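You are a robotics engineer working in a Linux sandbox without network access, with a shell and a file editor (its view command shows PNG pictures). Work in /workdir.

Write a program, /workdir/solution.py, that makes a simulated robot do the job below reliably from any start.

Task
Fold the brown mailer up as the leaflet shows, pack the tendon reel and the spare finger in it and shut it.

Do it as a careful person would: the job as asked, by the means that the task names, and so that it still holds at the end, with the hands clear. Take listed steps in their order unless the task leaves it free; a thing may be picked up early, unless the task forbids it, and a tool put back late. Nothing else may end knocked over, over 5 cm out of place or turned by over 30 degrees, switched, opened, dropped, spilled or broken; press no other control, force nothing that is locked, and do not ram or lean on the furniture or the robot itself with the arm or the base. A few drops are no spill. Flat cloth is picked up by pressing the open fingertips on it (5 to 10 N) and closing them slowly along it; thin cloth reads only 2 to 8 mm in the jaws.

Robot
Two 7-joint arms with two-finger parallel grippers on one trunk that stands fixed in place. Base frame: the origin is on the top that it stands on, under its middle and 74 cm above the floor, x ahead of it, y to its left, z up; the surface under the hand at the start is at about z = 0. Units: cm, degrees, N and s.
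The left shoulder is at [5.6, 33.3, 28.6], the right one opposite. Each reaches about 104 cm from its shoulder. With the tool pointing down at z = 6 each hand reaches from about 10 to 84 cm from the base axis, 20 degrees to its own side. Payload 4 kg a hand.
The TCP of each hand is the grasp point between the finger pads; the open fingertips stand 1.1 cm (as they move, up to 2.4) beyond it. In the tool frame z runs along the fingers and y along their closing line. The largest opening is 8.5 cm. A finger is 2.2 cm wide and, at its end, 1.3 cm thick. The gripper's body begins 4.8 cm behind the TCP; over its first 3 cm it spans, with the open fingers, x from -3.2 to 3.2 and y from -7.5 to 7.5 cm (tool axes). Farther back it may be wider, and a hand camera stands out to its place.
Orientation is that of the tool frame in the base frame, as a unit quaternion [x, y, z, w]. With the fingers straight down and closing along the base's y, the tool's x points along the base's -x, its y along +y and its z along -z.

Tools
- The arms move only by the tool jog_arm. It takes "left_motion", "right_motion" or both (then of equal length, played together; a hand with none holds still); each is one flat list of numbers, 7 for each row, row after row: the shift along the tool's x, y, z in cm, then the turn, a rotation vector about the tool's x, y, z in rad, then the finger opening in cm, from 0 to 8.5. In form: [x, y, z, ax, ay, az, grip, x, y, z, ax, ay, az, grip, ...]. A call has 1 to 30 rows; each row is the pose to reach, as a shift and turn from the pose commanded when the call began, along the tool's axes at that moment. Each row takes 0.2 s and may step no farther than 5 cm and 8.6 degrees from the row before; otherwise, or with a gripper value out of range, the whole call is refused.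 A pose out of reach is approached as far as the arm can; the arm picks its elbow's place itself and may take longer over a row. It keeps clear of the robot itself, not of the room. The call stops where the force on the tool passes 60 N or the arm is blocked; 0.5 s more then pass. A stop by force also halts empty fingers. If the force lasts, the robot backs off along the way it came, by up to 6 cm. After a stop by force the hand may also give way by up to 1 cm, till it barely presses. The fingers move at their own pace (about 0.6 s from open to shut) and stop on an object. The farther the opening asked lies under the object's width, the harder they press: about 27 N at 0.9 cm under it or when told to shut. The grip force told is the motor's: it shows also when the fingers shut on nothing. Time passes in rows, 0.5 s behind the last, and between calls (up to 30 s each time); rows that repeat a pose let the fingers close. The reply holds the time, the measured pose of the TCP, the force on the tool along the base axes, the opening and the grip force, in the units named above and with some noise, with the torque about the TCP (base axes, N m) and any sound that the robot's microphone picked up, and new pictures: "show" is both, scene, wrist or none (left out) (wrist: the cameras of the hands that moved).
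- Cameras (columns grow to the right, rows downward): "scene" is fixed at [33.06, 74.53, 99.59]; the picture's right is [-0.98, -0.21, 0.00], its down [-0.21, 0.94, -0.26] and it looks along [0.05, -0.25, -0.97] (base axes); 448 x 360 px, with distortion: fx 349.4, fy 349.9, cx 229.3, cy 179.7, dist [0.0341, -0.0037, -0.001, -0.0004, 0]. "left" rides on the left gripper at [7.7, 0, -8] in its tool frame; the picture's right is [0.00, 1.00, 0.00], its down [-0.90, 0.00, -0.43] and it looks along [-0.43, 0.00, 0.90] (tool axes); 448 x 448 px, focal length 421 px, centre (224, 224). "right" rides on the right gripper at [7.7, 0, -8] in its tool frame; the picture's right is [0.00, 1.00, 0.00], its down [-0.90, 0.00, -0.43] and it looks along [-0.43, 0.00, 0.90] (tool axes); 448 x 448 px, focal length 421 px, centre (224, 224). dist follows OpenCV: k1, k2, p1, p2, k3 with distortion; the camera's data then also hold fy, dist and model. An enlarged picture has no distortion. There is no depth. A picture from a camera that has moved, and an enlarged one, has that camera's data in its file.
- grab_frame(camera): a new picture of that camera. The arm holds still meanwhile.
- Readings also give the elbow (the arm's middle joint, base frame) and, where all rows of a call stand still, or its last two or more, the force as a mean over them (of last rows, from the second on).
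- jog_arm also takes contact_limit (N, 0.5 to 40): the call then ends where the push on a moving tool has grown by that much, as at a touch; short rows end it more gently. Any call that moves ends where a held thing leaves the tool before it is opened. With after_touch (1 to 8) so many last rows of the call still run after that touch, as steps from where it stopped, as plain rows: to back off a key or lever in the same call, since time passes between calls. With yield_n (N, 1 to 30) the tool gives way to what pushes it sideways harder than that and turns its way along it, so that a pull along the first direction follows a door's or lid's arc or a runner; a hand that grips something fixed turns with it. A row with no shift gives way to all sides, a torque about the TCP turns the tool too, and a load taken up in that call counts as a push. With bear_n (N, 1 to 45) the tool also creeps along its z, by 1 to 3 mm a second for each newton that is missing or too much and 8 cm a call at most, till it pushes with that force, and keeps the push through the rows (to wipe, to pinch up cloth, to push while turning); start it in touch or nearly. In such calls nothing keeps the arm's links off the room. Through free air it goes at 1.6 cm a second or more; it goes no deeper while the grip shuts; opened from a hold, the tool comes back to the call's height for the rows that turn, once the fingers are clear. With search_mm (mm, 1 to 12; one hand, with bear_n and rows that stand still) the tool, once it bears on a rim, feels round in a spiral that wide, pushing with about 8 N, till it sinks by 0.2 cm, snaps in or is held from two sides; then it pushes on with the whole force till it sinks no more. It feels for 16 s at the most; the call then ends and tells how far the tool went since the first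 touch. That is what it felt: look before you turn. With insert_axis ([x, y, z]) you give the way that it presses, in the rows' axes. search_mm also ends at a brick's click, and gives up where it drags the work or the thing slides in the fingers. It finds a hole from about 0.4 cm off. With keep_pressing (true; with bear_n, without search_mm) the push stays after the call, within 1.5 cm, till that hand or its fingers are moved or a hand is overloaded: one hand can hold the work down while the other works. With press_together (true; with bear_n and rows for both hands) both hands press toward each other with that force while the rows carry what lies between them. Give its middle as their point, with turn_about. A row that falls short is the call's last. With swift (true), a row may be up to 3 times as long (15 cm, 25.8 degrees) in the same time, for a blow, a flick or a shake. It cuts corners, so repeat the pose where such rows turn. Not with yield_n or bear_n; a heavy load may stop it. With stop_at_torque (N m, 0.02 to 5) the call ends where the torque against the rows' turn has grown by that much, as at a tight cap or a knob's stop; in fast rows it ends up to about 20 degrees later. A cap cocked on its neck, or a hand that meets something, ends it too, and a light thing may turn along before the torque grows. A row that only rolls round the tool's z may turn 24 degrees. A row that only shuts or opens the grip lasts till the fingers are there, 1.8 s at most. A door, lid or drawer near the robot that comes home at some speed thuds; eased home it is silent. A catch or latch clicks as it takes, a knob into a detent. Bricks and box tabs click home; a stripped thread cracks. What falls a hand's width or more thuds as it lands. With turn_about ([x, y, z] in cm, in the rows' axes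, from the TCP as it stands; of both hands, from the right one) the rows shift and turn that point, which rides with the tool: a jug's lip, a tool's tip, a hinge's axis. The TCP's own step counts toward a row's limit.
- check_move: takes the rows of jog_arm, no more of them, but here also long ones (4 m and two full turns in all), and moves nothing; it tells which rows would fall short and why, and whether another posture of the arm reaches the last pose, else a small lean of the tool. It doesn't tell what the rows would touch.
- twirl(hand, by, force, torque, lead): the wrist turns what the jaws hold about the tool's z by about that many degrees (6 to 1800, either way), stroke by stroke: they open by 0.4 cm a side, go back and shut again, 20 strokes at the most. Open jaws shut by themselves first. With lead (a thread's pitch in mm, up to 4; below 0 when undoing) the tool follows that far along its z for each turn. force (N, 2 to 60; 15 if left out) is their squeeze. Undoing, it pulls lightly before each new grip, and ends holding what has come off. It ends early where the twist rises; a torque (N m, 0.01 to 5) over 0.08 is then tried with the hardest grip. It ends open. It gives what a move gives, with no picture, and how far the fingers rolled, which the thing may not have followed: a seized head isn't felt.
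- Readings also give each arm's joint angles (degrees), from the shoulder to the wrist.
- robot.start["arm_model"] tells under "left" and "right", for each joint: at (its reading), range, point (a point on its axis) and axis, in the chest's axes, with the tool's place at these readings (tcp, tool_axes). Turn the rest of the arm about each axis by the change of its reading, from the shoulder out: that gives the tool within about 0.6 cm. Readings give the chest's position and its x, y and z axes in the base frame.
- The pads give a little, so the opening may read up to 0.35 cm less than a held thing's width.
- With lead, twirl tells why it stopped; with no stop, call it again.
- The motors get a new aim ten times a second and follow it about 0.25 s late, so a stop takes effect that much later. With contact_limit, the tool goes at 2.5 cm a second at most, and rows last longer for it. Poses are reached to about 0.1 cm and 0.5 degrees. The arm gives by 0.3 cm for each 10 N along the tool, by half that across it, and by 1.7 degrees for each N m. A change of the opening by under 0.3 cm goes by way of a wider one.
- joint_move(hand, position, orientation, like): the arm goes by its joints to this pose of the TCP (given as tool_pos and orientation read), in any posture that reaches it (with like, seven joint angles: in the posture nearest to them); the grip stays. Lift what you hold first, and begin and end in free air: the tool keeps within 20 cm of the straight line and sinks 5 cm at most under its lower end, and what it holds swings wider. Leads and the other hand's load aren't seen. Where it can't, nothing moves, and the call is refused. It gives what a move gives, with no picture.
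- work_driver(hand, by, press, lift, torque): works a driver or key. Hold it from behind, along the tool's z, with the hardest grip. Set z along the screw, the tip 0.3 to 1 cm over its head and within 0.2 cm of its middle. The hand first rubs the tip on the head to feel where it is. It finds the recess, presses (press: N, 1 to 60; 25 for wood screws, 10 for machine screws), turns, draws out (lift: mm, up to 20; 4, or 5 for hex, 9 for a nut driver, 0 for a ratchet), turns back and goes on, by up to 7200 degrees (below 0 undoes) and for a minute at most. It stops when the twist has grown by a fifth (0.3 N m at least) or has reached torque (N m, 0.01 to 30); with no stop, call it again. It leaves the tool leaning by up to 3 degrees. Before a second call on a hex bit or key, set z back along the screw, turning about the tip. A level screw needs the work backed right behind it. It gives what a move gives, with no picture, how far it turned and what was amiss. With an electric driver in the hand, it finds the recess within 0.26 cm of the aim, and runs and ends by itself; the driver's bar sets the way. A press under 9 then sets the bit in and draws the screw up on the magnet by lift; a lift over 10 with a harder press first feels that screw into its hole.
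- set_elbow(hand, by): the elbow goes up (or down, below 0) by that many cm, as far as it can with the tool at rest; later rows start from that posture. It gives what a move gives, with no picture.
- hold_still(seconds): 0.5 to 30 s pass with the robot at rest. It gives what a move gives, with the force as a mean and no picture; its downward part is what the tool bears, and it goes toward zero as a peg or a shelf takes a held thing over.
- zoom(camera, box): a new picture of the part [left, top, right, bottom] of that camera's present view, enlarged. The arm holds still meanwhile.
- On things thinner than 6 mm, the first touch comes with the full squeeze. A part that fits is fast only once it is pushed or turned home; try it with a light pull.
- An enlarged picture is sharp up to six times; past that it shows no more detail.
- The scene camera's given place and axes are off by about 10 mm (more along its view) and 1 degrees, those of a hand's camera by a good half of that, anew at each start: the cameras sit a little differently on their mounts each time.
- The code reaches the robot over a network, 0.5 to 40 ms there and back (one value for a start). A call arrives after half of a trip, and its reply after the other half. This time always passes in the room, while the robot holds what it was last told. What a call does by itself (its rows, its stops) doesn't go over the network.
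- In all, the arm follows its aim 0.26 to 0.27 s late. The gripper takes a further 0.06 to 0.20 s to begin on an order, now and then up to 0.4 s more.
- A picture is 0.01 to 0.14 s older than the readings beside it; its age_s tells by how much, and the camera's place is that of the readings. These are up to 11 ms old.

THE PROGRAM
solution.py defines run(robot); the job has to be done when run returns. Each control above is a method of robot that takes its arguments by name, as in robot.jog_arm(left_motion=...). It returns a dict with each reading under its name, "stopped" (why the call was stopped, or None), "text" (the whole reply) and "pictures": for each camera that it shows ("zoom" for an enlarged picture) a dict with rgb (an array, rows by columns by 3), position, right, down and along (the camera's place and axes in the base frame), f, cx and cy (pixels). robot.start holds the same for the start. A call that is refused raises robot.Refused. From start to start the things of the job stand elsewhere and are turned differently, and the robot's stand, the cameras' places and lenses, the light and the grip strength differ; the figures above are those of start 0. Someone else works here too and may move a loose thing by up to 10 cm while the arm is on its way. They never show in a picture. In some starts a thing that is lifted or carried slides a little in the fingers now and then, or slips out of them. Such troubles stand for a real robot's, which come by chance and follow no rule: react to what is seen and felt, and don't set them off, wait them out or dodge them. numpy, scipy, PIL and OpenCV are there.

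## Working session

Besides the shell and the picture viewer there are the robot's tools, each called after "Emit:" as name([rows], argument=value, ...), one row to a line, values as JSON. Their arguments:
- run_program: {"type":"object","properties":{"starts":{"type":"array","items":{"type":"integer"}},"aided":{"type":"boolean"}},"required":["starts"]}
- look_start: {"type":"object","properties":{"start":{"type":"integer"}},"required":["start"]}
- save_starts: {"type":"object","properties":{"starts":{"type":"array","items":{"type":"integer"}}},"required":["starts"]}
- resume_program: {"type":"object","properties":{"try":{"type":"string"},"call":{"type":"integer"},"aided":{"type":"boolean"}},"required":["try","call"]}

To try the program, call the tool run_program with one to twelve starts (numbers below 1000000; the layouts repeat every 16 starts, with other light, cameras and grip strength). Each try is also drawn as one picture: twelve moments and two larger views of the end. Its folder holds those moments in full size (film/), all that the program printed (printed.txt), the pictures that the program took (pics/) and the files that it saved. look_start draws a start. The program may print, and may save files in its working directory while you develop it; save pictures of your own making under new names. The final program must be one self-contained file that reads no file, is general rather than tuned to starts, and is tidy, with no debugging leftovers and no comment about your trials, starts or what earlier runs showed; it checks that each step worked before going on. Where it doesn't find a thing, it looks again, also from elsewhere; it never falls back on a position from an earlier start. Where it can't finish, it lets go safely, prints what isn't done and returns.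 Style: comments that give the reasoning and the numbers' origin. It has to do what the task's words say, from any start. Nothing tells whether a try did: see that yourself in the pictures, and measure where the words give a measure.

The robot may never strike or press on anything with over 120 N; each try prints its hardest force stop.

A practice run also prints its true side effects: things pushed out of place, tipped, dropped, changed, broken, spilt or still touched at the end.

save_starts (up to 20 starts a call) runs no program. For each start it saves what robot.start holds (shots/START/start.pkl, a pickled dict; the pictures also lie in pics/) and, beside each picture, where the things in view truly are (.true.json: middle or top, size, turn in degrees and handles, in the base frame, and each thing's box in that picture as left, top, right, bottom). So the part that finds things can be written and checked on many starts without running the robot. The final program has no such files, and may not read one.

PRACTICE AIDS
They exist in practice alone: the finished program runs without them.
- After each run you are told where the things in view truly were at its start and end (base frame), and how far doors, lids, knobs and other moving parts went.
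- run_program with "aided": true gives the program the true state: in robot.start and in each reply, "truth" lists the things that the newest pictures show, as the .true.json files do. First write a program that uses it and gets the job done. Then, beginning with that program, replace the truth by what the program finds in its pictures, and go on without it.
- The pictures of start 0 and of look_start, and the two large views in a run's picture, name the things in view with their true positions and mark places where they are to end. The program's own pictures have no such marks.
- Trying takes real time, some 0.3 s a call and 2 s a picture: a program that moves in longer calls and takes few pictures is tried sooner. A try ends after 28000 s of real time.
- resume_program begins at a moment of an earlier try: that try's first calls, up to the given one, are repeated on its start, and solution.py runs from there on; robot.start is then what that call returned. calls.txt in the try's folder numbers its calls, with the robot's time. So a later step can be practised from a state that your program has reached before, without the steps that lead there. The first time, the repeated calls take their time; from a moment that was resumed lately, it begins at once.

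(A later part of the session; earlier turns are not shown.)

```bash
cd /workdir; for s in 36 39 40 41 43; do echo "--- $s"; ./lg runs/074_start$s 8 130 | awk '/== 11/{exit} /bend .*|> -22|> -17|> -13|> -4|> open|> pump|> end|== |heard/' | sed 's/^ *[0-9]*s c[0-9]* //'; done
```

```text
--- 36
== 8 roll in and lock the right side [3392s] [30.8 41.4 114.2]
bend left m 1.2 axis [-0. -0.2 1. ] cam [0. -1. -0.2] tip [18.4 1.1 8. ]
> -22 [6.7 1.1 4.6] F [0. -1. 1.] g 4.67 0N row=90 rwt=98 riw=14 rbe=90 bw=86 
> -17 [7.9 1. 3.1] F [-3. -1. -2.] g 1.82 2N row=90 rwt=99 riw=62 rbe=89 bw=86 
> -13 [8.4 1. 3.2] F [2. 0. 3.] g 0.81 21N row=90 rwt=71 riw=109 rbe=90 bw=86 
heard ['heard: click']
> -4 [8.4 1. 3.1] F [1. 2. 26.] g 0.81 21N row=90 rwt=84 riw=96 rbe=90 bw=86 C
> end [8.4 -0.6 10.1] F [0. 0. 0.] g 3.00 0N row=90 rwt=84 riw=95 rbe=89 bw=86 C
== 9 raise the left side [3575s] [30.8 41.4 114.1]
bend right m 1.9 axis [-0.3 0.2 0.9] cam [-0.1 -1. 0.2] tip [-17.5 1.2 -0.6]
== 10 roll in and lock the left side [3755s] [30.9 41.5 114. ]
bend right m 1.2 axis [-0. 0.2 1. ] cam [0. -1. 0.2] tip [-18.4 -1.1 8. ]
> -22 [-6.8 -1.2 4.6] F [0. 0. 1.] g 4.64 0N low=90 lwt=96 liw=16 lbe=90 bw=86 C
> -17 [-8.1 -1.2 3.2] F [1. 1. -1.] g 2.10 1N low=89 lwt=99 liw=62 lbe=89 bw=86 C
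> -13 [-8.2 -1. 3.3] F [1. 1. 3.] g 1.45 41N low=89 lwt=86 liw=82 lbe=89 bw=86 C
> -4 [-8.2 -1. 3.2] F [-2. 5. 15.] g 1.45 41N low=89 lwt=85 liw=83 lbe=89 bw=86 C
> open [-8.3 -1.1 4.3] F [0. 0. 1.] g 1.12 0N low=90 lwt=82 liw=97 lbe=89 bw=86 C
heard ['heard: click']
> pump [-8.4 -1.2 4.1] F [-8. 8. 25.] g 0.79 31N low=90 lwt=83 liw=97 lbe=90 bw=86 CC
> end [-8.1 0.5 10.2] F [0. 0. 0.] g 3.01 0N low=90 lwt=83 liw=96 lbe=89 bw=86 CC
--- 39
== 8 roll in and lock the right side [3062s] [28.9 40.7 -240.9]
bend left m 1.2 axis [-0. -0.2 1. ] cam [0. -1. -0.2] tip [18.4 1.1 8. ]
> -22 [6.8 0.9 4.6] F [0. 0. 0.] g 4.66 0N row=90 rwt=98 riw=14 rbe=90 bw=86 
> -17 [8. 0.9 3.3] F [-3. 0. -1.] g 1.83 1N row=89 rwt=99 riw=63 rbe=89 bw=86 
> -13 [8.2 0.9 3.2] F [-5. 1. 4.] g 1.52 34N row=89 rwt=86 riw=81 rbe=89 bw=86 
> -4 [8.2 0.9 3.2] F [-3. 5. 33.] g 1.50 34N row=89 rwt=86 riw=82 rbe=89 bw=86 
> open [8.5 0.8 4.3] F [1. 0. 0.] g 1.08 0N row=90 rwt=71 riw=107 rbe=90 bw=86 
heard ['heard: click']
> pump [8.5 0.8 3.3] F [0. 2. 33.] g 0.80 24N row=90 rwt=96 riw=85 rbe=90 bw=86 C
> end [8.7 -0.8 10. ] F [0. 1. -1.] g 2.97 0N row=90 rwt=94 riw=85 rbe=89 bw=86 C
== 9 raise the left side [3281s] [28.9 40.7 -241.2]
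bend right m 1.9 axis [-0.3 0.2 0.9] cam [-0.1 -1. 0.2] tip [-17.5 1.2 -0.6]
== 10 roll in and lock the left side [3484s] [29. 40.9 -241.2]
bend right m 1.2 axis [-0. 0.2 1. ] cam [0. -1. 0.2] tip [-18.4 -1.1 8. ]
> -22 [-6.7 -1.3 4.7] F [-1. 1. 1.] g 4.64 1N low=90 lwt=99 liw=13 lbe=90 bw=86 C
> -17 [-7.9 -1.2 3.2] F [0. 0. 0.] g 1.86 1N low=90 lwt=100 liw=61 lbe=90 bw=86 C
> -13 [-8.1 -1.3 3.2] F [-1. -1. 1.] g 1.58 34N low=89 lwt=88 liw=79 lbe=89 bw=86 C
> -4 [-8.1 -1.3 3.1] F [-3. 2. 11.] g 1.50 34N low=89 lwt=86 liw=81 lbe=89 bw=86 C
> open [-8.2 -1.2 4.1] F [-2. 0. -6.] g 1.21 5N low=89 lwt=76 liw=96 lbe=89 bw=86 C
> pump [-8.4 -1.3 3.4] F [-5. 4. 8.] g 0.81 28N low=90 lwt=73 liw=108 lbe=90 bw=86 C
> end [-8. 0.6 10.3] F [0. -1. -1.] g 3.00 0N low=90 lwt=79 liw=100 lbe=89 bw=86 C
bend left m 3.0 axis [-0. -0. 1.] cam [1. 0. 0.] tip [-8.4 0. 6.3]
heard ['heard: click']
--- 40
== 8 roll in and lock the right side [3106s] [33.3 25.1 30. ]
bend left m 0.9 axis [-0. 0.2 1. ] cam [0. -1. 0.2] tip [18.4 0.1 8. ]
> -22 [6.9 -0. 4.7] F [1. 0. 2.] g 4.68 1N row=90 rwt=81 riw=34 rbe=92 bw=82 
> -17 [8.1 0. 3.2] F [0. 0. 0.] g 1.68 2N row=89 rwt=89 riw=76 rbe=89 bw=83 
> -13 [8.4 0.2 3.2] F [2. 0. 3.] g 0.79 10N row=90 rwt=74 riw=106 rbe=90 bw=83 
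heard ['heard: click']
> -4 [8.4 0.1 2.7] F [1. 1. 13.] g 0.79 11N row=90 rwt=84 riw=96 rbe=90 bw=83 C
> end [8.3 1.5 10.3] F [0. 1. 0.] g 3.04 0N row=90 rwt=83 riw=96 rbe=89 bw=83 C
== 9 raise the left side [3328s] [33.4 25.1 29.9]
bend right m 2.0 axis [-0.3 -0. 1. ] cam [0. 1. 0.] tip [-17.4 -2.4 -0.8]
== 10 roll in and lock the left side [3496s] [33.3 25. 30.2]
bend right m 1.2 axis [-0. -0. 1.] cam [0. 1. 0.] tip [-18.4 -1.2 7.7]
> -22 [-6.9 -1.1 4.6] F [0. 0. 2.] g 4.66 0N low=90 lwt=90 liw=24 lbe=90 bw=83 C
> -17 [-8. -1.1 3.1] F [2. 1. 0.] g 1.79 1N low=89 lwt=92 liw=72 lbe=89 bw=84 C
> -13 [-8.4 -1.2 3.1] F [0. 0. 0.] g 0.82 8N low=90 lwt=71 liw=109 lbe=90 bw=84 C
heard ['heard: click']
> -4 [-8.4 -1.1 2.5] F [0. -2. 10.] g 0.82 9N low=90 lwt=84 liw=97 lbe=90 bw=84 CC
> end [-8.5 -1.1 10.1] F [0. 0. 0.] g 3.04 0N low=90 lwt=83 liw=96 lbe=89 bw=84 CC
--- 41
== 8 roll in and lock the right side [3020s] [23.4 46. -66.1]
bend right m 1.2 axis [-0. -0.2 1. ] cam [0. -1. -0.2] tip [18.4 2.3 8. ]
> -22 [7.2 2.4 4.7] F [0. -1. 2.] g 4.60 0N row=90 rwt=85 riw=31 rbe=96 bw=82 
> -17 [8.3 2.4 3.2] F [-3. 0. 0.] g 1.80 1N row=89 rwt=87 riw=79 rbe=89 bw=83 
> -13 [8.4 2.4 3.3] F [-3. 0. 0.] g 0.82 6N row=90 rwt=72 riw=108 rbe=90 bw=83 
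> -4 [8.4 2.4 2.8] F [-1. 0. 6.] g 0.82 6N row=90 rwt=79 riw=101 rbe=89 bw=83 
> open [8.6 2.3 4.4] F [-3. 0. 0.] g 1.14 1N row=90 rwt=72 riw=107 rbe=89 bw=83 
heard ['heard: click']
> pump [8.4 2.3 4. ] F [4. -4. 20.] g 0.85 19N row=90 rwt=84 riw=97 rbe=90 bw=83 C
> end [8.7 0.7 10.4] F [1. 0. -1.] g 3.02 0N row=90 rwt=83 riw=96 rbe=89 bw=83 C
== 9 raise the left side [3452s] [32.6 40.2 -85.7]
bend left m 2.1 axis [-0.3 -0. 1. ] cam [0. 1. 0.] tip [-17.4 2.4 -0.8]
== 10 roll in and lock the left side [3608s] [32.6 40.5 -85.6]
bend left m 1.1 axis [-0. -0. 1.] cam [0. -1. 0.] tip [-18.4 -0. 7.7]
> -22 [-6.9 -0.1 4.6] F [0. 1. 2.] g 4.66 0N low=90 lwt=89 liw=22 lbe=90 bw=83 C
> -17 [-8. 0. 3.2] F [2. 0. 0.] g 1.84 1N low=89 lwt=91 liw=72 lbe=89 bw=84 C
> -13 [-8.2 0.1 3.1] F [4. 0. 1.] g 1.29 18N low=89 lwt=79 liw=92 lbe=89 bw=84 C
> -4 [-8.2 0.2 2.8] F [4. -1. 23.] g 1.31 18N low=89 lwt=78 liw=94 lbe=89 bw=84 C
> open [-8.5 -0. 4. ] F [0. 0. 0.] g 1.13 0N low=90 lwt=76 liw=103 lbe=89 bw=84 C
heard ['heard: click']
> pump [-8.5 0.2 2.7] F [1. 0. 22.] g 0.82 20N low=90 lwt=86 liw=95 lbe=89 bw=84 CC
> end [-8.4 0. 10.1] F [0. -1. 0.] g 3.02 0N low=90 lwt=86 liw=94 lbe=89 bw=84 CC
--- 43
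== 8 roll in and lock the right side [3779s] [32.9 25.7 62.5]
bend left m 0.9 axis [-0. -0. 1.] cam [0. -1. 0.] tip [18.4 0. 7.7]
> -22 [7. -0.3 4.7] F [0. -1. 2.] g 4.61 0N row=90 rwt=84 riw=27 rbe=92 bw=82 
> -17 [8.2 -0.2 3.3] F [-3. 0. -1.] g 1.82 1N row=89 rwt=91 riw=73 rbe=89 bw=84 
> -13 [8.4 -0.2 3.3] F [-2. 1. 3.] g 0.79 18N row=90 rwt=75 riw=106 rbe=90 bw=84 
heard ['heard: click']
> -4 [8.4 -0.3 2.7] F [-4. 1. 20.] g 0.79 19N row=90 rwt=85 riw=96 rbe=89 bw=84 C
> end [8.8 -0.1 10. ] F [0. 1. 1.] g 2.99 0N row=90 rwt=85 riw=94 rbe=89 bw=84 C
== 9 raise the left side [4065s] [32.7 25.7 62.6]
bend right m 1.1 axis [-0.3 0.2 0.9] cam [0.1 1. -0.2] tip [-17.5 1.2 -0.6]
== 10 roll in and lock the left side [4303s] [32.5 25.7 62.4]
bend right m 1.2 axis [-0. -0. 1.] cam [0. -1. 0.] tip [-18.4 -0. 7.7]
> -22 [-7. -0.1 4.6] F [-1. 1. 2.] g 4.64 1N low=90 lwt=92 liw=22 lbe=90 bw=84 C
> -17 [-8. -0. 3.1] F [4. 0. -1.] g 1.82 1N low=89 lwt=93 liw=72 lbe=89 bw=84 C
> -13 [-8.4 -0.1 3.1] F [2. 1. 0.] g 0.81 9N low=90 lwt=70 liw=110 lbe=90 bw=84 C
heard ['heard: click']
> -4 [-8.4 -0.1 2.5] F [-1. 0. 11.] g 0.81 10N low=90 lwt=84 liw=97 lbe=90 bw=84 CC
> end [-8.5 -0.1 9.9] F [0. 0. -1.] g 3.04 0N low=90 lwt=83 liw=96 lbe=89 bw=84 CC
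```

```bash
cd /workdir; for s in 36 40; do echo "--- $s"; ./lg runs/074_start$s 15 130 | sed 's/^ *[0-9]*s c[0-9]* //'; done; echo --- 39;  ./lg runs/074_start39 13 140 | sed 's/^ *[0-9]*s c[0-9]* //' | head -75
```

```text
--- 36
== 15 bend the tuck flap [5021s] [37. 12.1 83.9]
glance35 prior [0. -0.1 -0.1] fit [0.1 0.1 -0.2] 0.86/0.08 free 0.87 
bend right m 1.5 axis [-0. 0.7 0.7] cam [1. 0. 0.] tip [0. 14.9 14.5]
find36 prior [0.4 0. 0.9] err [0. -0.1 0.2] 0.92/0.04 lwt=90(84) tf=49(51) 
== 16 shut the lid [5108s] [37. 11.7 83.2]
glance37 prior [0. -0.1 0.2] fit [0.2 0. -0.1] 0.77/0.05 free 0.78 
hold left rim [9.2 0.5 6.1] lean 22 g 5.69
bend right m 1.1 axis [-0. 0.7 0.7] cam [1. 0. 0.] tip [-2.5 8.4 14.1]
> start [-2.7 9.8 13.1] F [0. 1. 0.] g 8.47 0N bw=86 lid=-45 tf=51 fw=90 lwing=98 rwing=98 CC
> 4 [-2.7 5.1 16. ] F [0. 0. 0.] g 8.47 1N bw=87 lid=-22 tf=51 fw=90 lwing=98 rwing=98 CC
> 8 [-2.6 0.8 16.7] F [-1. 1. -1.] g 8.47 1N bw=90 lid=1 tf=51 fw=90 lwing=98 rwing=98 CC
> 12 [-2.6 -0.6 15.8] F [1. 0. 0.] g 5.49 0N bw=91 lid=20 tf=51 fw=90 lwing=98 rwing=98 CC
> 16 [-2.7 -0.9 14.5] F [0. 0. 2.] g 4.99 0N bw=91 lid=24 tf=54 fw=90 lwing=98 rwing=98 CC
> 20 [-2.7 -1.9 12.3] F [0. 0. 2.] g 5.25 1N bw=91 lid=35 tf=72 fw=90 lwing=98 rwing=98 CC
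> 24 [-2.7 -2.1 10.5] F [-1. -1. 1.] g 5.25 1N bw=91 lid=43 tf=88 fw=90 lwing=98 rwing=98 CC
> 28 [-2.8 -1.5 9. ] F [-1. -1. 1.] g 6.16 0N bw=91 lid=48 tf=98 fw=90 lwing=98 rwing=98 CC
> 32 [-2.8 -1.3 8.6] F [1. -1. 3.] g 5.39 2N bw=91 lid=52 tf=110 fw=90 lwing=98 rwing=98 CC
> 36 [-2.7 -1.5 8.1] F [0. 0. 5.] g 5.28 4N bw=91 lid=58 tf=110 fw=90 lwing=98 rwing=98 CC
> 40 [-2.8 -1.7 7.4] F [0. 3. 4.] g 5.43 6N bw=91 lid=67 tf=110 fw=84 lwing=98 rwing=98 CC
> 44 [-2.8 -2.6 6.5] F [-1. 3. 2.] g 6.56 2N bw=91 lid=76 tf=98 fw=83 lwing=98 rwing=98 CC
> 48 [-2.8 -3. 5.9] F [-1. 3. 3.] g 6.90 2N bw=91 lid=83 tf=94 fw=83 lwing=98 rwing=98 CC
> 52 [-2.8 -3.1 5.5] F [0. 1. 3.] g 6.90 1N bw=91 lid=89 tf=90 fw=83 lwing=98 rwing=98 CC
> 56 [-2.8 -3.1 10.5] F [0. 0. 0.] g 6.83 0N bw=91 lid=89 tf=90 fw=83 lwing=98 rwing=98 CC
find38 prior [0.2 -0.1 0.2] err [0.1 -0.2 0.5] 0.96/0.07 fw=91(83) lid=90(89) lwt=90(84) lwing=97(98) rwing=98(98) tf=8
PRINT The mailer is folded, packed and shut.
end [5380s, cpu 248] tf=90 lfe=89 lwing=98 lwt=84 liw=96 low=90 lid=89 fw=83 lbe=90 bw=91 rwing=98 rbe=90 rfe=89 row=90
--- 40
== 15 bend the tuck flap [4565s] [27.1 13. -0.5]
glance32 prior [0. -0.1 0.5] fit [0. 0. 0.8] 0.96/0.08 free 0.96 
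bend left m 2.7 axis [-0. 0.7 0.7] cam [1. 0. 0.] tip [0. 14.9 14.5]
find33 prior [0.1 -0.2 0.5] err [-0.1 0.1 0.6] 0.96/0.04 rwt=90(83) riw=90(96) lwt=90(83) liw=90(96) tf=49(48) 
== 16 shut the lid [4695s] [26.9 13.3 -0.4]
glance34 prior [-0.1 0.1 0.6] fit [-0.4 -0.2 0.2] 0.84/0.05 free 0.77 
hold right rim [-9.2 -1. 6.1] lean 22 g 5.65
bend left m 2.6 axis [0.2 0.7 0.7] cam [1. -0.1 -0.1] tip [-1.3 8.5 14.2]
> start [-1.4 10.1 13. ] F [0. 0. 0.] g 8.50 0N bw=87 lid=-43 tf=48 fw=90 lwing=98 rwing=98 CC
> 4 [-1.2 5.4 15.8] F [0. 0. 0.] g 8.50 0N bw=88 lid=-24 tf=48 fw=90 lwing=98 rwing=98 CC
> 8 [-1.3 1.1 16.8] F [0. 0. 0.] g 8.50 0N bw=91 lid=-2 tf=47 fw=90 lwing=98 rwing=98 CC
> 12 [-1.2 -0.4 16. ] F [-1. 1. 0.] g 5.52 0N bw=91 lid=19 tf=47 fw=90 lwing=98 rwing=98 CC
> 16 [-1. -0.6 14.6] F [0. 1. 0.] g 5.04 0N bw=91 lid=24 tf=56 fw=90 lwing=98 rwing=98 CC
> 20 [-0.9 -1.8 12.4] F [1. 0. 1.] g 5.26 0N bw=91 lid=35 tf=73 fw=90 lwing=98 rwing=98 CC
> 24 [-1. -2. 10.5] F [1. -2. 1.] g 5.26 1N bw=91 lid=43 tf=90 fw=90 lwing=98 rwing=98 CC
> 28 [-1.1 -1.4 9.2] F [0. -2. 3.] g 5.51 1N bw=90 lid=50 tf=102 fw=90 lwing=98 rwing=98 CC
> 32 [-1. -1.2 8.6] F [1. 2. 2.] g 5.41 4N bw=91 lid=52 tf=113 fw=90 lwing=98 rwing=98 CC
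> 36 [-1. -1.6 8.2] F [0. 1. 5.] g 5.36 5N bw=91 lid=59 tf=110 fw=90 lwing=98 rwing=98 CC
> 40 [-1. -2. 7.6] F [1. 2. 5.] g 5.36 5N bw=91 lid=68 tf=103 fw=85 lwing=98 rwing=98 CC
> 44 [-1. -2.7 6.8] F [0. 2. 1.] g 6.62 1N bw=91 lid=75 tf=99 fw=84 lwing=98 rwing=98 CC
> 48 [-1. -3.1 6.1] F [0. 0. 2.] g 6.87 1N bw=91 lid=84 tf=94 fw=84 lwing=98 rwing=98 CC
> 52 [-1.1 -3. 5.7] F [1. 0. 3.] g 6.87 0N bw=91 lid=89 tf=90 fw=84 lwing=98 rwing=98 CC
> 56 [-0.4 -3.1 10.6] F [-1. 1. 0.] g 6.79 0N bw=91 lid=89 tf=90 fw=84 lwing=98 rwing=98 CC
find35 prior [-0.1 0.2 0.8] err [0. -0.1 0.7] 0.94/0.06 lid=89(89) rwt=90(83) riw=90(96) lwt=90(83) lwing=99(98) rwing=
PRINT The mailer is folded, packed and shut.
end [4964s, cpu 220] liw=96 lwt=83 lbe=90 lwing=98 low=90 lfe=89 bw=91 lid=89 tf=90 rwing=98 rbe=90 row=90 riw=96 rwt=8
--- 39
== 13 bend the left lid wing [3914s] [29.1 40.5 -241.4]
slide 27.0 [29.12 40.53 -241.44] [32.12 61.53 -181.44]
glance26 prior [0. 0. 0.6] fit [-0.2 0.2 0.6] 0.93/0.08 free 0.90 
hold left pinch [4.1 -5.1 3.4] lean 15 g 0.24
find27 prior [0.2 0. 0.3] err [-0.1 -0.2 0.5] 0.95/0.04 liw=90(84) 
glance28 prior [-0.1 -0.2 0.5] fit [0.2 -0.1 -0.6] 0.89/0.05 free 0.91 
hold right lid [0. 12.5 12.4] lean 48 g 0.23
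bend left m 1.5 axis [-0.4 -0.1 0.9] cam [-0.5 -0.8 -0.3] tip [-13.5 10.9 7.6]
find29 prior [-0.1 0. 0.6] err [-0.1 -0.1 0.3] 0.96/0.04 liw=90(84) lwing=98(98) 
== 14 bend the right lid wing [4324s] [32.5 61.6 -181.7]
glance30 prior [-0.1 -0.1 0.3] fit [0. 0.1 0.9] 0.92/0.05 free 0.92 
hold right lid [-2.5 12.5 12.4] lean 48 g 0.27
bend left m 1.8 axis [0.6 -0.4 0.7] cam [-0. -0.9 -0.4] tip [13. 11.6 8. ]
find31 prior [0. -0.1 0.6] err [-0.1 0. 0.3] 0.96/0.04 liw=90(84) rwing=99(98) 
== 15 bend the tuck flap [4445s] [32.4 61.5 -181.7]
glance32 prior [-0.1 0. 0.3] fit [0. -0.3 0.6] 0.92/0.09 free 0.86 
bend left m 2.7 axis [-0. 0.7 0.7] cam [-1. 0. -0.] tip [-2.5 14.9 14.5]
find33 prior [-0.2 0. -0.7] err [-0.1 0.1 -0.5] 0.94/0.05 liw=90(84) tf=46(49) 
== 16 shut the lid [4575s] [32.2 61.4 -181.5]
slide 22.0 [32.25 61.37 -181.49] [26.25 52.37 98.51]
glance34 prior [-0.1 0.1 -0.5] fit [0.2 0. -1.4] 0.95/0.07 free 0.94 
hold left pinch [5.5 -5.1 3.4] lean 0 g 0.23
find35 prior [0.2 0. -0.4] err [0.2 -0.1 -0.3] 0.96/0.04 liw=90(84) 
glance36 prior [0.2 -0.1 -0.3] fit [-0.2 -0.1 -0.8] 0.86/0.04 free 0.86 
hold right rim [-9.2 -1. 6.1] lean 22 g 5.66
bend left m 2.5 axis [0.3 0.7 0.7] cam [0.9 -0.2 -0.2] tip [1. 8.7 14.4]
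> start [1.2 10. 13.3] F [-1. 0. 0.] g 8.50 0N bw=87 lid=-46 tf=49 fw=90 lwing=98 rwing=98 CC
> 4 [1.3 5.3 16.2] F [-1. 0. 0.] g 8.50 1N bw=87 lid=-21 tf=49 fw=90 lwing=98 rwing=98 CC
> 8 [1.2 0.9 17. ] F [0. 1. 0.] g 8.50 0N bw=88 lid=6 tf=48 fw=90 lwing=98 rwing=98 CC
> 12 [1.5 -0.6 16.1] F [0. 1. 0.] g 5.55 0N bw=91 lid=21 tf=48 fw=90 lwing=98 rwing=98 CC
> 16 [1.5 -0.9 14.7] F [0. 0. 1.] g 5.00 0N bw=91 lid=26 tf=52 fw=90 lwing=98 rwing=98 CC
> 20 [1.6 -2.1 12.7] F [1. -2. 2.] g 5.22 0N bw=91 lid=37 tf=67 fw=90 lwing=98 rwing=98 CC
> 24 [1.5 -2.3 10.8] F [0. -2. 2.] g 5.22 1N bw=91 lid=44 tf=85 fw=90 lwing=97 rwing=98 CC
> 28 [1.5 -1.7 9.5] F [2. -2. 2.] g 5.61 2N bw=91 lid=48 tf=100 fw=90 lwing=97 rwing=98 CC
> 32 [1.4 -1.7 9.1] F [2. -2. 5.] g 5.36 3N bw=91 lid=52 tf=104 fw=90 lwing=97 rwing=98 CC
> 36 [1.4 -2. 8.5] F [0. -3. 5.] g 5.31 4N bw=91 lid=60 tf=99 fw=90 lwing=97 rwing=98 CC
> 40 [1.4 -2.3 7.9] F [0. 0. 3.] g 5.46 4N bw=91 lid=69 tf=90 fw=90 lwing=97 rwing=98 CC
> 44 [1.4 -3. 7.1] F [0. 2. 3.] g 6.57 2N bw=91 lid=76 tf=58 fw=90 lwing=97 rwing=98 CC
> 48 [1.3 -3.3 6.3] F [0. 2. 3.] g 6.88 2N bw=91 lid=84 tf=58 fw=90 lwing=97 rwing=98 CC
> 52 [1.3 -3.3 6.1] F [0. 1. 7.] g 6.91 2N bw=91 lid=86 tf=52 fw=90 lwing=97 rwing=98 CC
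> 56 [2.9 -3.4 10.7] F [0. -1. 0.] g 6.84 0N bw=91 lid=53 tf=52 fw=90 lwing=97 rwing=98 CC
find37 prior [0.2 -0.2 -0.2] err [0.1 -0.2 0.4] 0.95/0.06 lid=53(50) lwing=97(97) rwing=96(98) tf=53(56) 
glance38 prior [0.1 -0.2 0.4] fit [-0.3 -0.1 0.4] 0.78/0.08 free 0.78 
hold right rim [-9.2 0.5 6.1] lean 22 g 5.69
bend left m 1.5 axis [0.3 0.6 0.7] cam [0.9 -0.2 -0.3] tip [-1.3 -1.2 16.2]
> start [-1.3 -3.8 13.6] F [1. 0. -1.] g 8.50 0N bw=91 lid=50 tf=56 fw=90 lwing=97 rwing=98 CC
> 4 [-0.7 -0.2 15.8] F [0. 0. 0.] g 4.70 0N bw=91 lid=50 tf=56 fw=90 lwing=97 rwing=98 CC
> 8 [-1. -1.8 13.7] F [0. 1. -1.] g 5.14 0N bw=91 lid=50 tf=56 fw=90 lwing=97 rwing=98 CC
> 12 [-0.9 -2.3 11.8] F [1. 0. 0.] g 5.19 0N bw=91 lid=50 tf=56 fw=90 lwing=97 rwing=97 CC
> 16 [-0.9 -2.1 10. ] F [0. -2. 1.] g 5.69 2N bw=91 lid=55 tf=79 fw=90 lwing=97 rwing=97 CC
> 20 [-0.8 -1.7 9.1] F [2. -3. 1.] g 5.48 2N bw=89 lid=61 tf=94 fw=90 lwing=97 rwing=97 CC
> 24 [-0.8 -1.8 8.6] F [2. -2. 2.] g 5.29 2N bw=87 lid=66 tf=91 fw=90 lwing=97 rwing=97 CC
> 28 [-0.8 -2.3 8.1] F [1. -2. 1.] g 5.24 2N bw=87 lid=76 tf=68 fw=91 lwing=97 rwing=97 CC
> 32 [-1. -2.8 7.3] F [-2. 0. 1.] g 5.95 0N bw=90 lid=77 tf=58 fw=91 lwing=97 rwing=97 CC
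> 36 [-1.1 -3.4 6.7] F [0. 2. 2.] g 6.83 1N bw=91 lid=80 tf=58 fw=91 lwing=97 rwing=97 CC
> 40 [-1. -3.5 6.2] F [0. 1. 5.] g 6.83 2N bw=91 lid=86 tf=53 fw=91 lwing=97 rwing=97 CC
> 44 [-1. -3.5 6.1] F [-2. 0. 7.] g 6.86 2N bw=91 lid=86 tf=51 fw=91 lwing=97 rwing=97 CC
> 48 [0.7 -3.4 10.6] F [0. 0. 0.] g 6.82 0N bw=91 lid=54 tf=52 fw=91 lwing=97 rwing=97 CC
find39 prior [0.2 -0.3 -0.2] err [0.2 -1.2 -0.3] 0.79/0.06 0.80/0.06 fw=101(91) lid=50(53) lwing=99(97) rwing=95(97) tf=88(54) 
glance40 prior [0.2 -1.2 -0.3] fit [0. -0.1 -0.4] 0.75/0.10 free 0.75 ALARM
find41 prior [0.2 -1.2 -0.3] err [0.1 -0.1 0. ] 0.89/0.06 fw=101(91) tf=79(54) 
hold right rim [-9.2 0.5 6.1] lean 22 g 5.72
bend left m 2.2 axis [0.3 0.6 0.7] cam [0.9 -0.2 -0.3] tip [1.2 -1.2 16.2]
> start [1. -3.3 14. ] F [-1. 0. 1.] g 8.50 0N bw=91 lid=52 tf=54 fw=91 lwing=97 rwing=97 CC
> 4 [1.5 -0.1 15.9] F [0. 0. 0.] g 4.70 0N bw=91 lid=52 tf=54 fw=90 lwing=97 rwing=97 CC
> 8 [1.5 -1.6 13.8] F [0. -1. -1.] g 5.11 0N bw=91 lid=52 tf=54 fw=90 lwing=97 rwing=97 CC
> 12 [1.6 -2.2 11.7] F [0. -1. 0.] g 5.18 0N bw=91 lid=52 tf=54 fw=90 lwing=97 rwing=97 CC
> 16 [1.6 -2. 10.1] F [2. -2. 1.] g 5.42 0N bw=91 lid=58 tf=76 fw=90 lwing=97 rwing=97 CC
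> 20 [1.6 -1.4 9.2] F [1. -3. 2.] g 5.53 2N bw=91 lid=66 tf=88 fw=90 lwing=97 rwing=97 CC
> 24 [1.6 -1.7 8.8] F [2. -3. 1.] g 5.33 2N bw=91 lid=69 tf=86 fw=90 lwing=97 rwing=97 CC
> 28 [1.6 -2.1 8.1] F [2. -1. 1.] g 5.20 2N bw=91 lid=75 tf=76 fw=90 lwing=97 rwing=97 CC
> 32 [1.5 -2.6 7.3] F [-1. 1. 2.] g 5.93 1N bw=91 lid=80 tf=58 fw=90 lwing=97 rwing=97 CC
> 36 [1.4 -3.2 6.8] F [0. 0. 1.] g 6.83 1N bw=91 lid=81 tf=58 fw=90 lwing=97 rwing=97 CC
> 40 [1.3 -3.3 6.1] F [0. -1. 6.] g 6.86 2N bw=91 lid=86 tf=50 fw=90 lwing=97 rwing=97 CC
> 44 [1.3 -3.2 6. ] F [-1. 0. 5.] g 6.91 1N bw=91 lid=86 tf=50 fw=90 lwing=97 rwing=97 CC
```

```bash
cd /workdir; grep -l "shut the lid" runs/*/log.txt | tail -20; for r in 071_start16 071_start17 071_start19 071_start20 070_start2; do echo "-- $r"; ./lg runs/$r 16 150 | grep "bend\|find\|end\|hold" | sed 's/^ *[0-9]*s c[0-9]* //' | head -12; done
```

```text
runs/071_start16/log.txt
runs/071_start17/log.txt
runs/071_start19/log.txt
runs/071_start20/log.txt
runs/071_start21/log.txt
runs/071_start23/log.txt
runs/071_start24/log.txt
runs/071_start25/log.txt
runs/071_start26/log.txt
runs/071_start27/log.txt
runs/071_start31/log.txt
runs/073_start24/log.txt
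runs/074_start32/log.txt
runs/074_start33/log.txt
runs/074_start34/log.txt
runs/074_start36/log.txt
runs/074_start39/log.txt
runs/074_start40/log.txt
runs/074_start41/log.txt
runs/074_start43/log.txt
-- 071_start16
hold left pinch [5.5 -5.1 3.4] lean 0 g 0.23
find39 prior [0.2 0. -0.5] err [0. 0.1 -0.6] 0.95/0.04 rwt=90(83) riw=90(97) 
hold right rim [-9.2 -1. 6.1] lean 22 g 5.57
bend left m 2.6 axis [0.3 0.7 0.7] cam [0.9 -0.2 -0.2] tip [1. 8.7 14.4]
find41 prior [0. 0. -0.3] err [0. 0. 0.1] 0.90/0.07 lid=90(88) rwt=90(82) riw=90(97) lwing=98(98) rwing=98(96) tf=85(91) 
end [4742s] liw=89 lwt=90 lfe=89 low=90 lbe=90 fw=87 rwing=96 lwing=98 bw=91 lid=88 tf=91 rbe=90 row=90 riw=97 rwt=82 rfe=89
-- 071_start17
hold left pinch [5.5 -5.1 3.4] lean 0 g 0.22
find39 prior [0. 0. -0.3] err [-0.1 0. -0.6] 0.96/0.04 
hold right rim [-9.2 -1. 6.1] lean 22 g 5.69
bend left m 2.6 axis [0.3 0.7 0.7] cam [0.9 -0.2 -0.2] tip [1. 8.7 14.4]
find41 prior [0.1 0. -0.3] err [-0.1 -0.1 0.1] 0.93/0.05 fw=90(84) lid=91(90) lwing=98(98) rwing=98(97) tf=85(90) 
end [4562s] rwing=97 lfe=89 tf=90 rbe=90 lid=90 liw=88 lwt=91 fw=84 low=90 bw=91 riw=91 rwt=88 row=90 lwing=98 lbe=90 rfe=89
-- 071_start19
hold left pinch [5.5 -5.1 3.4] lean 0 g 0.25
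find37 prior [-0.3 0. -0.3] err [0.1 -0.1 -0.3] 0.97/0.04 
hold right rim [-9.2 0.5 6.1] lean 22 g 5.80
bend left m 2.1 axis [0.3 0.7 0.7] cam [0.9 -0.2 -0.2] tip [1. 8.7 14.4]
find39 prior [0.2 -0.3 -0.3] err [0. -0.1 -0.1] 0.92/0.05 lid=48(46) lwing=101(98) rwing=97(98) tf=52(53) 
hold right rim [-9.2 0.5 6.1] lean 22 g 5.80
bend left m 1.9 axis [0.3 0.6 0.7] cam [0.9 -0.2 -0.3] tip [-1.3 -1.2 16.2]
find41 prior [0.1 -0.1 0.1] err [0. -0.1 0.1] 0.93/0.06 lid=51(49) lwing=103(98) rwing=96(98) tf=49(51) 
hold right rim [-9.2 0.5 6.1] lean 22 g 5.77
bend left m 1.3 axis [0.3 0.6 0.7] cam [0.9 -0.2 -0.3] tip [-3.8 -1.2 16.2]
find43 prior [0.1 -0.1 -0.5] err [0. -0.1 -0.4] 0.93/0.06 lid=52(51) lwing=103(98) rwing=96(98) tf=52(51) 
hold right rim [-9.2 0.5 6.1] lean 22 g 5.80
-- 071_start20
hold left rim [9.2 0.5 6.1] lean 22 g 5.72
bend right m 1.1 axis [-0. 0.7 0.7] cam [1. 0. 0.] tip [-2.5 8.4 14.1]
find41 prior [0. 0.2 -0.3] err [0. 0.1 -0.4] 0.90/0.07 lid=88(89) lwt=90(78) liw=90(101) lwing=96(98) rwing=98(98) tf=70(90) 
hold left rim [9.2 0.5 6.1] lean 22 g 5.61
bend right m 2.5 axis [-0.2 0.6 0.8] cam [1. 0.1 0.1] tip [-1.3 -1.3 16. ]
find43 prior [0. 0. -0.7] err [-0.1 0.1 -0.5] 0.97/0.05 lid=89(91) lwt=90(78) liw=90(101) lwing=96(98) rwing=98(98) tf=89(89) 
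end [5238s] lfe=89 fw=83 low=90 lwt=78 liw=101 rfe=90 tf=89 lbe=90 lwing=98 lid=91 rwing=98 bw=91 rbe=90 row=90 rwt=86 riw=94
-- 070_start2
find21 prior [0. 0.2 -0.4] err [0. 0.2 -0.4] 0.91/0.05 lbe=83(89) rbe=97(89) riw=40(97) lwt=60(78) liw=8(102) 
find22 prior [0. 0.2 -0.4] err [0.1 0.1 -0.1] 0.92/0.05 lid=-47(-46) lbe=82(89) rbe=98(89) riw=40(97) lwt=62(78) liw=11(102) lwing=98(96) r
hold left pinch [5.5 -5.1 3.4] lean 0 g 0.25
find23 prior [-0.1 0. 0.3] err [-0.1 0.1 0.2] 0.95/0.04 lbe=82(89) rbe=99(89) riw=37(97) lwt=62(78) liw=11(102) 
hold right rim [-9.2 0.5 6.1] lean 22 g 5.78
bend left m 1.8 axis [0.2 0.7 0.7] cam [1. -0.1 -0.1] tip [1.2 8.9 13.8]
find25 prior [-0.2 0.1 -1. ] err [0. 0. -0.3] 0.86/0.06 lid=93(91) lbe=82(89) rbe=101(89) riw=36(97) lwt=68(83) liw=17(97) lwing=97(96) rwi
end [1705s] bw=90 lbe=89 lid=91 lwing=96 low=90 lwt=83 tf=88 rbe=89 rwing=93 liw=97 fw=89 riw=97 rwt=82 row=90 rfe=89 lfe=89
```

```bash
cd /workdir; ./lg runs/074_start41 11 170 | grep -v "^.*> "; 
```

```text
1009s c319 == 11 pack the tendon reel [3787s] [32.5 40.5 -85.7]
1058s c324 item spare finger [52.41 41.86 33.82] 0.94 [0. -0.2 -0.2]
1065s c326 item tendon reel [55.52 57.88 0. ] 0.94 [0.1 -0.2 153. ]
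1065s c326 slide 28.0 [32.46 40.54 -85.68] [32.46 61.54 184.32]
1083s c329 glance24 prior [1. 1.6 7.3] fit [0.6 1.5 8.3] 0.28/0.05 free 0.73 ALARM
1096s c334 find25 prior [1. 1.6 7.3] err [0. 0. -0.2] 0.93/0.04 rwt=90(83) riw=90(97) 
1096s c334 TROUBLE the card has been moved
1103s c338 find26 prior [0. 0. -0.2] err [0. 0. -0.1] 0.93/0.04 rwt=90(83) riw=90(97) 
1108s c340 item tendon reel [55.72 57.92 0. ] 0.93 [-0.1 -0.2 153. ]
1108s c340 in box [-17.38 23.92 0.9 ] -60.0
1136s c342 item spare finger [51.76 42.66 34.73] 0.67 [-0.1 0.9 0.7]
1140s c344 item spare finger [52.35 41.82 34.37] 0.92 [-0.1 -0.2 0.4]
1144s c346 item spare finger [51.85 42.54 36.85] 0.67 [-0.1 0.7 2.9]
1149s c348 item spare finger [51.83 42.07 -142.42] 0.24 [-0.3 0.3 -176.4]
1154s c350 item spare finger [31.47 65.89 150.54] 0.19 [-3.9 31.5 116.5]
1158s c352 item spare finger [51.75 42.25 -145.85] 0.26 [-0.3 0.5 -179.8]
1164s c354 item spare finger [52.35 41.6 38.02] 0.54 [-0.2 -0.4 4. ]
1169s c356 item spare finger [59.87 47.13 -152.02] 0.24 [9.1 0. 174. ]
1173s c358 item spare finger [49.99 19.36 40.52] 0.23 [-14.6 -17.5 6.5]
1178s c360 item spare finger [29.4 33.7 174.78] 0.27 [-23.6 5.9 140.8]
1183s c362 item spare finger [48.93 13.88 41.1 ] 0.18 [-18.5 -21.4 7.1]
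1190s c364 item spare finger [2.7 20.47 -160.24] 0.15 [-53.2 9.9 165.8]
1216s c367 item spare finger [-35.37 -3.98 -121.26] 0.15 [-98.4 10.9 -155.3]
1223s c369 item spare finger [13.02 -3.71 -180. ] 0.15 [-58.1 -15.9 146. ]
1229s c371 item spare finger [-19.97 -25.03 76.67] 0.18 [-97.4 -15.2 42.7]
1229s c371 TROUBLE the spare finger was not found
1238s c375 find27 prior [0. 0. -0.1] err [-0.1 0. -0.2] 0.91/0.04 rwt=90(83) riw=90(97) 
1244s c377 item tendon reel [55.67 57.72 0. ] 0.97 [0. 0. 153.]
1244s c377 in box [-17.38 23.92 0.9 ] -60.0
1259s c380 item spare finger [52.14 41.98 -142.8 ] 0.36 [-0.1 0.1 -176.8]
1264s c382 item spare finger [52.2 41.85 -141.02] 0.36 [-0.2 -0.1 -175. ]
1272s c385 item spare finger [52.25 41.87 34.05] 0.99 [-0.1 -0.1 0. ]
1279s c388 item spare finger [52.31 41.91 34.34] 1.00 [0. -0.1 0.3]
1283s c390 item tendon reel [55.87 57.62 0. ] 0.90 [-0.1 0.1 153. ]
1283s c390 slide 25.0 [30.92 41.67 -93.16] [30.92 59.67 176.84]
1289s c392 glance28 prior [-0.1 0. -0.2] fit [-0.2 -0.1 -0.4] 0.94/0.04 free 0.85 
1298s c394 hold left pinch [-4.1 -5.1 3.4] lean 15 g 0.22
1321s c403 find29 prior [0. 0. 0.] err [0.1 0. 0.1] 0.95/0.04 rwt=90(83) riw=90(97) 
1327s c405 item tendon reel [55.64 57.57 0. ] 0.97 [0.1 0.1 153. ]
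1348s c412 glance30 prior [0.1 0. 0.1] fit [-0.1 0. -0.6] 0.87/0.03 free 0.90 
1357s c414 touch True z 2.63 of 2.41 [0.8 -0.8 0. ] [-0.8 0.1 -1. ]
1366s c419 item tendon reel [29.46 58.17 0. ] 0.94 [0.1 0.2 -44. ]
1366s c419 in box [1.11 1.76 1.1 ] -133.0
1366s c419 == 12 pack the spare finger [4733s] [30.7 59.7 -182.9]
1371s c421 item spare finger [52.33 42.01 34.27] 1.00 [0. 0. 0.3]
1394s c429 glance31 prior [0. 0. 0.1] fit [0. -0.1 0.1] 0.96/3.00 free 0.85 
1403s c431 touch True z 4.36 of 3.13 [-0.5 -0.2 -0.2] [0.6 -0.4 0.2]
1412s c436 item spare finger [30.92 62.2 176.93] 1.00 [0. -0.2 -0.1]
1412s c436 in box [-0.09 -2.11 1.2 ] 0.0
1412s c436 == 13 bend the left lid wing [4866s] [30.7 59.7 -182.9]
1459s c441 glance32 prior [0. 0.2 0.1] fit [-0.1 0. 0. ] 0.89/0.06 free 0.87 
1469s c443 hold right lid [0. 12.5 12.4] lean 48 g 0.25
1469s c443 bend left m 0.8 axis [-0.4 -0.1 0.9] cam [-0.5 -0.8 -0.3] tip [-13.5 10.9 7.6]
1504s c455 find33 prior [0.1 0.3 -0.1] err [0.1 0. 0.1] 0.96/0.04 rwt=90(83) riw=90(97) lwing=98(98) 
1504s c455 == 14 bend the right lid wing [5063s] [30.7 60. -182.9]
1515s c460 glance34 prior [0.1 0. 0.1] fit [0. 0. 0.5] 0.90/0.07 free 0.90 
1525s c462 hold right lid [-2.5 12.5 12.4] lean 48 g 0.22
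1525s c462 bend left m 1.7 axis [0.6 -0.4 0.7] cam [-0. -0.9 -0.4] tip [13. 11.6 8. ]
1561s c473 find35 prior [0. -0.1 0. ] err [0.1 -0.1 0.1] 0.95/0.04 rwt=90(83) riw=90(97) rwing=99(98) 
1561s c473 == 15 bend the tuck flap [5210s] [30.7 60.1 -182.9]
1575s c477 glance36 prior [0.1 -0.1 0.1] fit [0.1 -0.2 0.4] 0.94/0.08 free 0.94 
1575s c477 bend left m 2.7 axis [-0. 0.7 0.7] cam [-1. 0. -0.] tip [-2.5 14.9 14.5]
1587s c479 ~ left hand out of reach, approached as far as the arm can: row 19 (row 19: joint 1 at its end (1 is at the shoulder); short by 0.4 
1587s c479 TROUBLE out of reach
1592s c481 ~ left hand out of reach, approached as far as the arm can: row 2 (row 2: joint 1 at its end (1 is at the shoulder); short by 0.7 cm
1618s c493 find37 prior [0.2 0. 0.1] err [0.1 0. 0.6] 0.94/0.04 rwt=90(83) riw=90(97) tf=32(32) 
1635s c498 glance38 prior [0.1 0. 0.6] fit [0. 0.2 0.8] 1.00/0.11 free 1.00 
1635s c498 bend left m 2.0 axis [-0. 0.7 0.7] cam [-1. 0. -0.] tip [0. 14.9 14.5]
1647s c500 ~ left hand out of reach, approached as far as the arm can: row 19 (row 19: joint 1 at its end (1 is at the shoulder); short by 0.4 
1647s c500 TROUBLE out of reach
1652s c502 ~ left hand out of reach, approached as far as the arm can: row 4 (row 4: joint 1 at its end (1 is at the shoulder); short by 1.4 cm
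1679s c515 find39 prior [0.1 0.3 0.6] err [0. 0.1 0.4] 0.95/0.05 rwt=90(83) riw=90(97) tf=33(35) 
1690s c518 glance40 prior [0. 0.1 0.4] fit [0. 0.2 2.5] 0.92/0.09 free 0.92 
1690s c518 bend left m 2.7 axis [-0. 0.7 0.7] cam [-1. 0. -0.] tip [-2.5 14.9 14.5]
1702s c520 ~ left hand out of reach, approached as far as the arm can: row 19 (row 19: joint 1 at its end (1 is at the shoulder); short by 0.4 
1702s c520 TROUBLE out of reach
1706s c522 heard ['heard: thud, thud, thud']
1706s c522 ~ left hand out of reach, approached as far as the arm can: row 2 (row 2: joint 1 at its end (1 is at the shoulder); short by 0.7 cm
1750s c540 find41 prior [5.5 5.1 -34.6] err [5.5 5.1 -34.6] 0.29/0.09 0.22/0.18 0.28/0.08 0.46/0.13 0.29/0.07 0.50/0.10 lid=-41(-52) rwt=90(83) riw=90(97) tf=48(34) the m
1772s c548 find42 prior [5.5 5.1 -34.6] err [5.5 5.1 -34.6] 0.22/0.08 0.24/0.11 0.28/0.07 0.52/0.12 0.28/0.06 0.34/0.07 lid=-41(-52) rwt=90(83) riw=90(97) tf=48(34) the m
1800s c559 find43 prior [5.5 5.1 -34.6] err [5.5 5.1 -34.6] 0.18/0.08 0.34/0.17 0.22/0.09 0.38/0.10 0.27/0.07 0.41/0.07 lid=-41(-52) rwt=90(83) riw=90(97) tf=48(34) the m
1800s c559 PRINT Giving up: the mailer was not found again. Not done: bend the tuck flap; shut the lid
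1800s c559 end [5777s, cpu 312] tf=34 lfe=89 liw=94 lwt=86 low=90 lid=-52 rwing=97 fw=90 lbe=89 lwing=98 bw=86 rbe=89 rfe=89 row=90 rwt=83 riw=97
```

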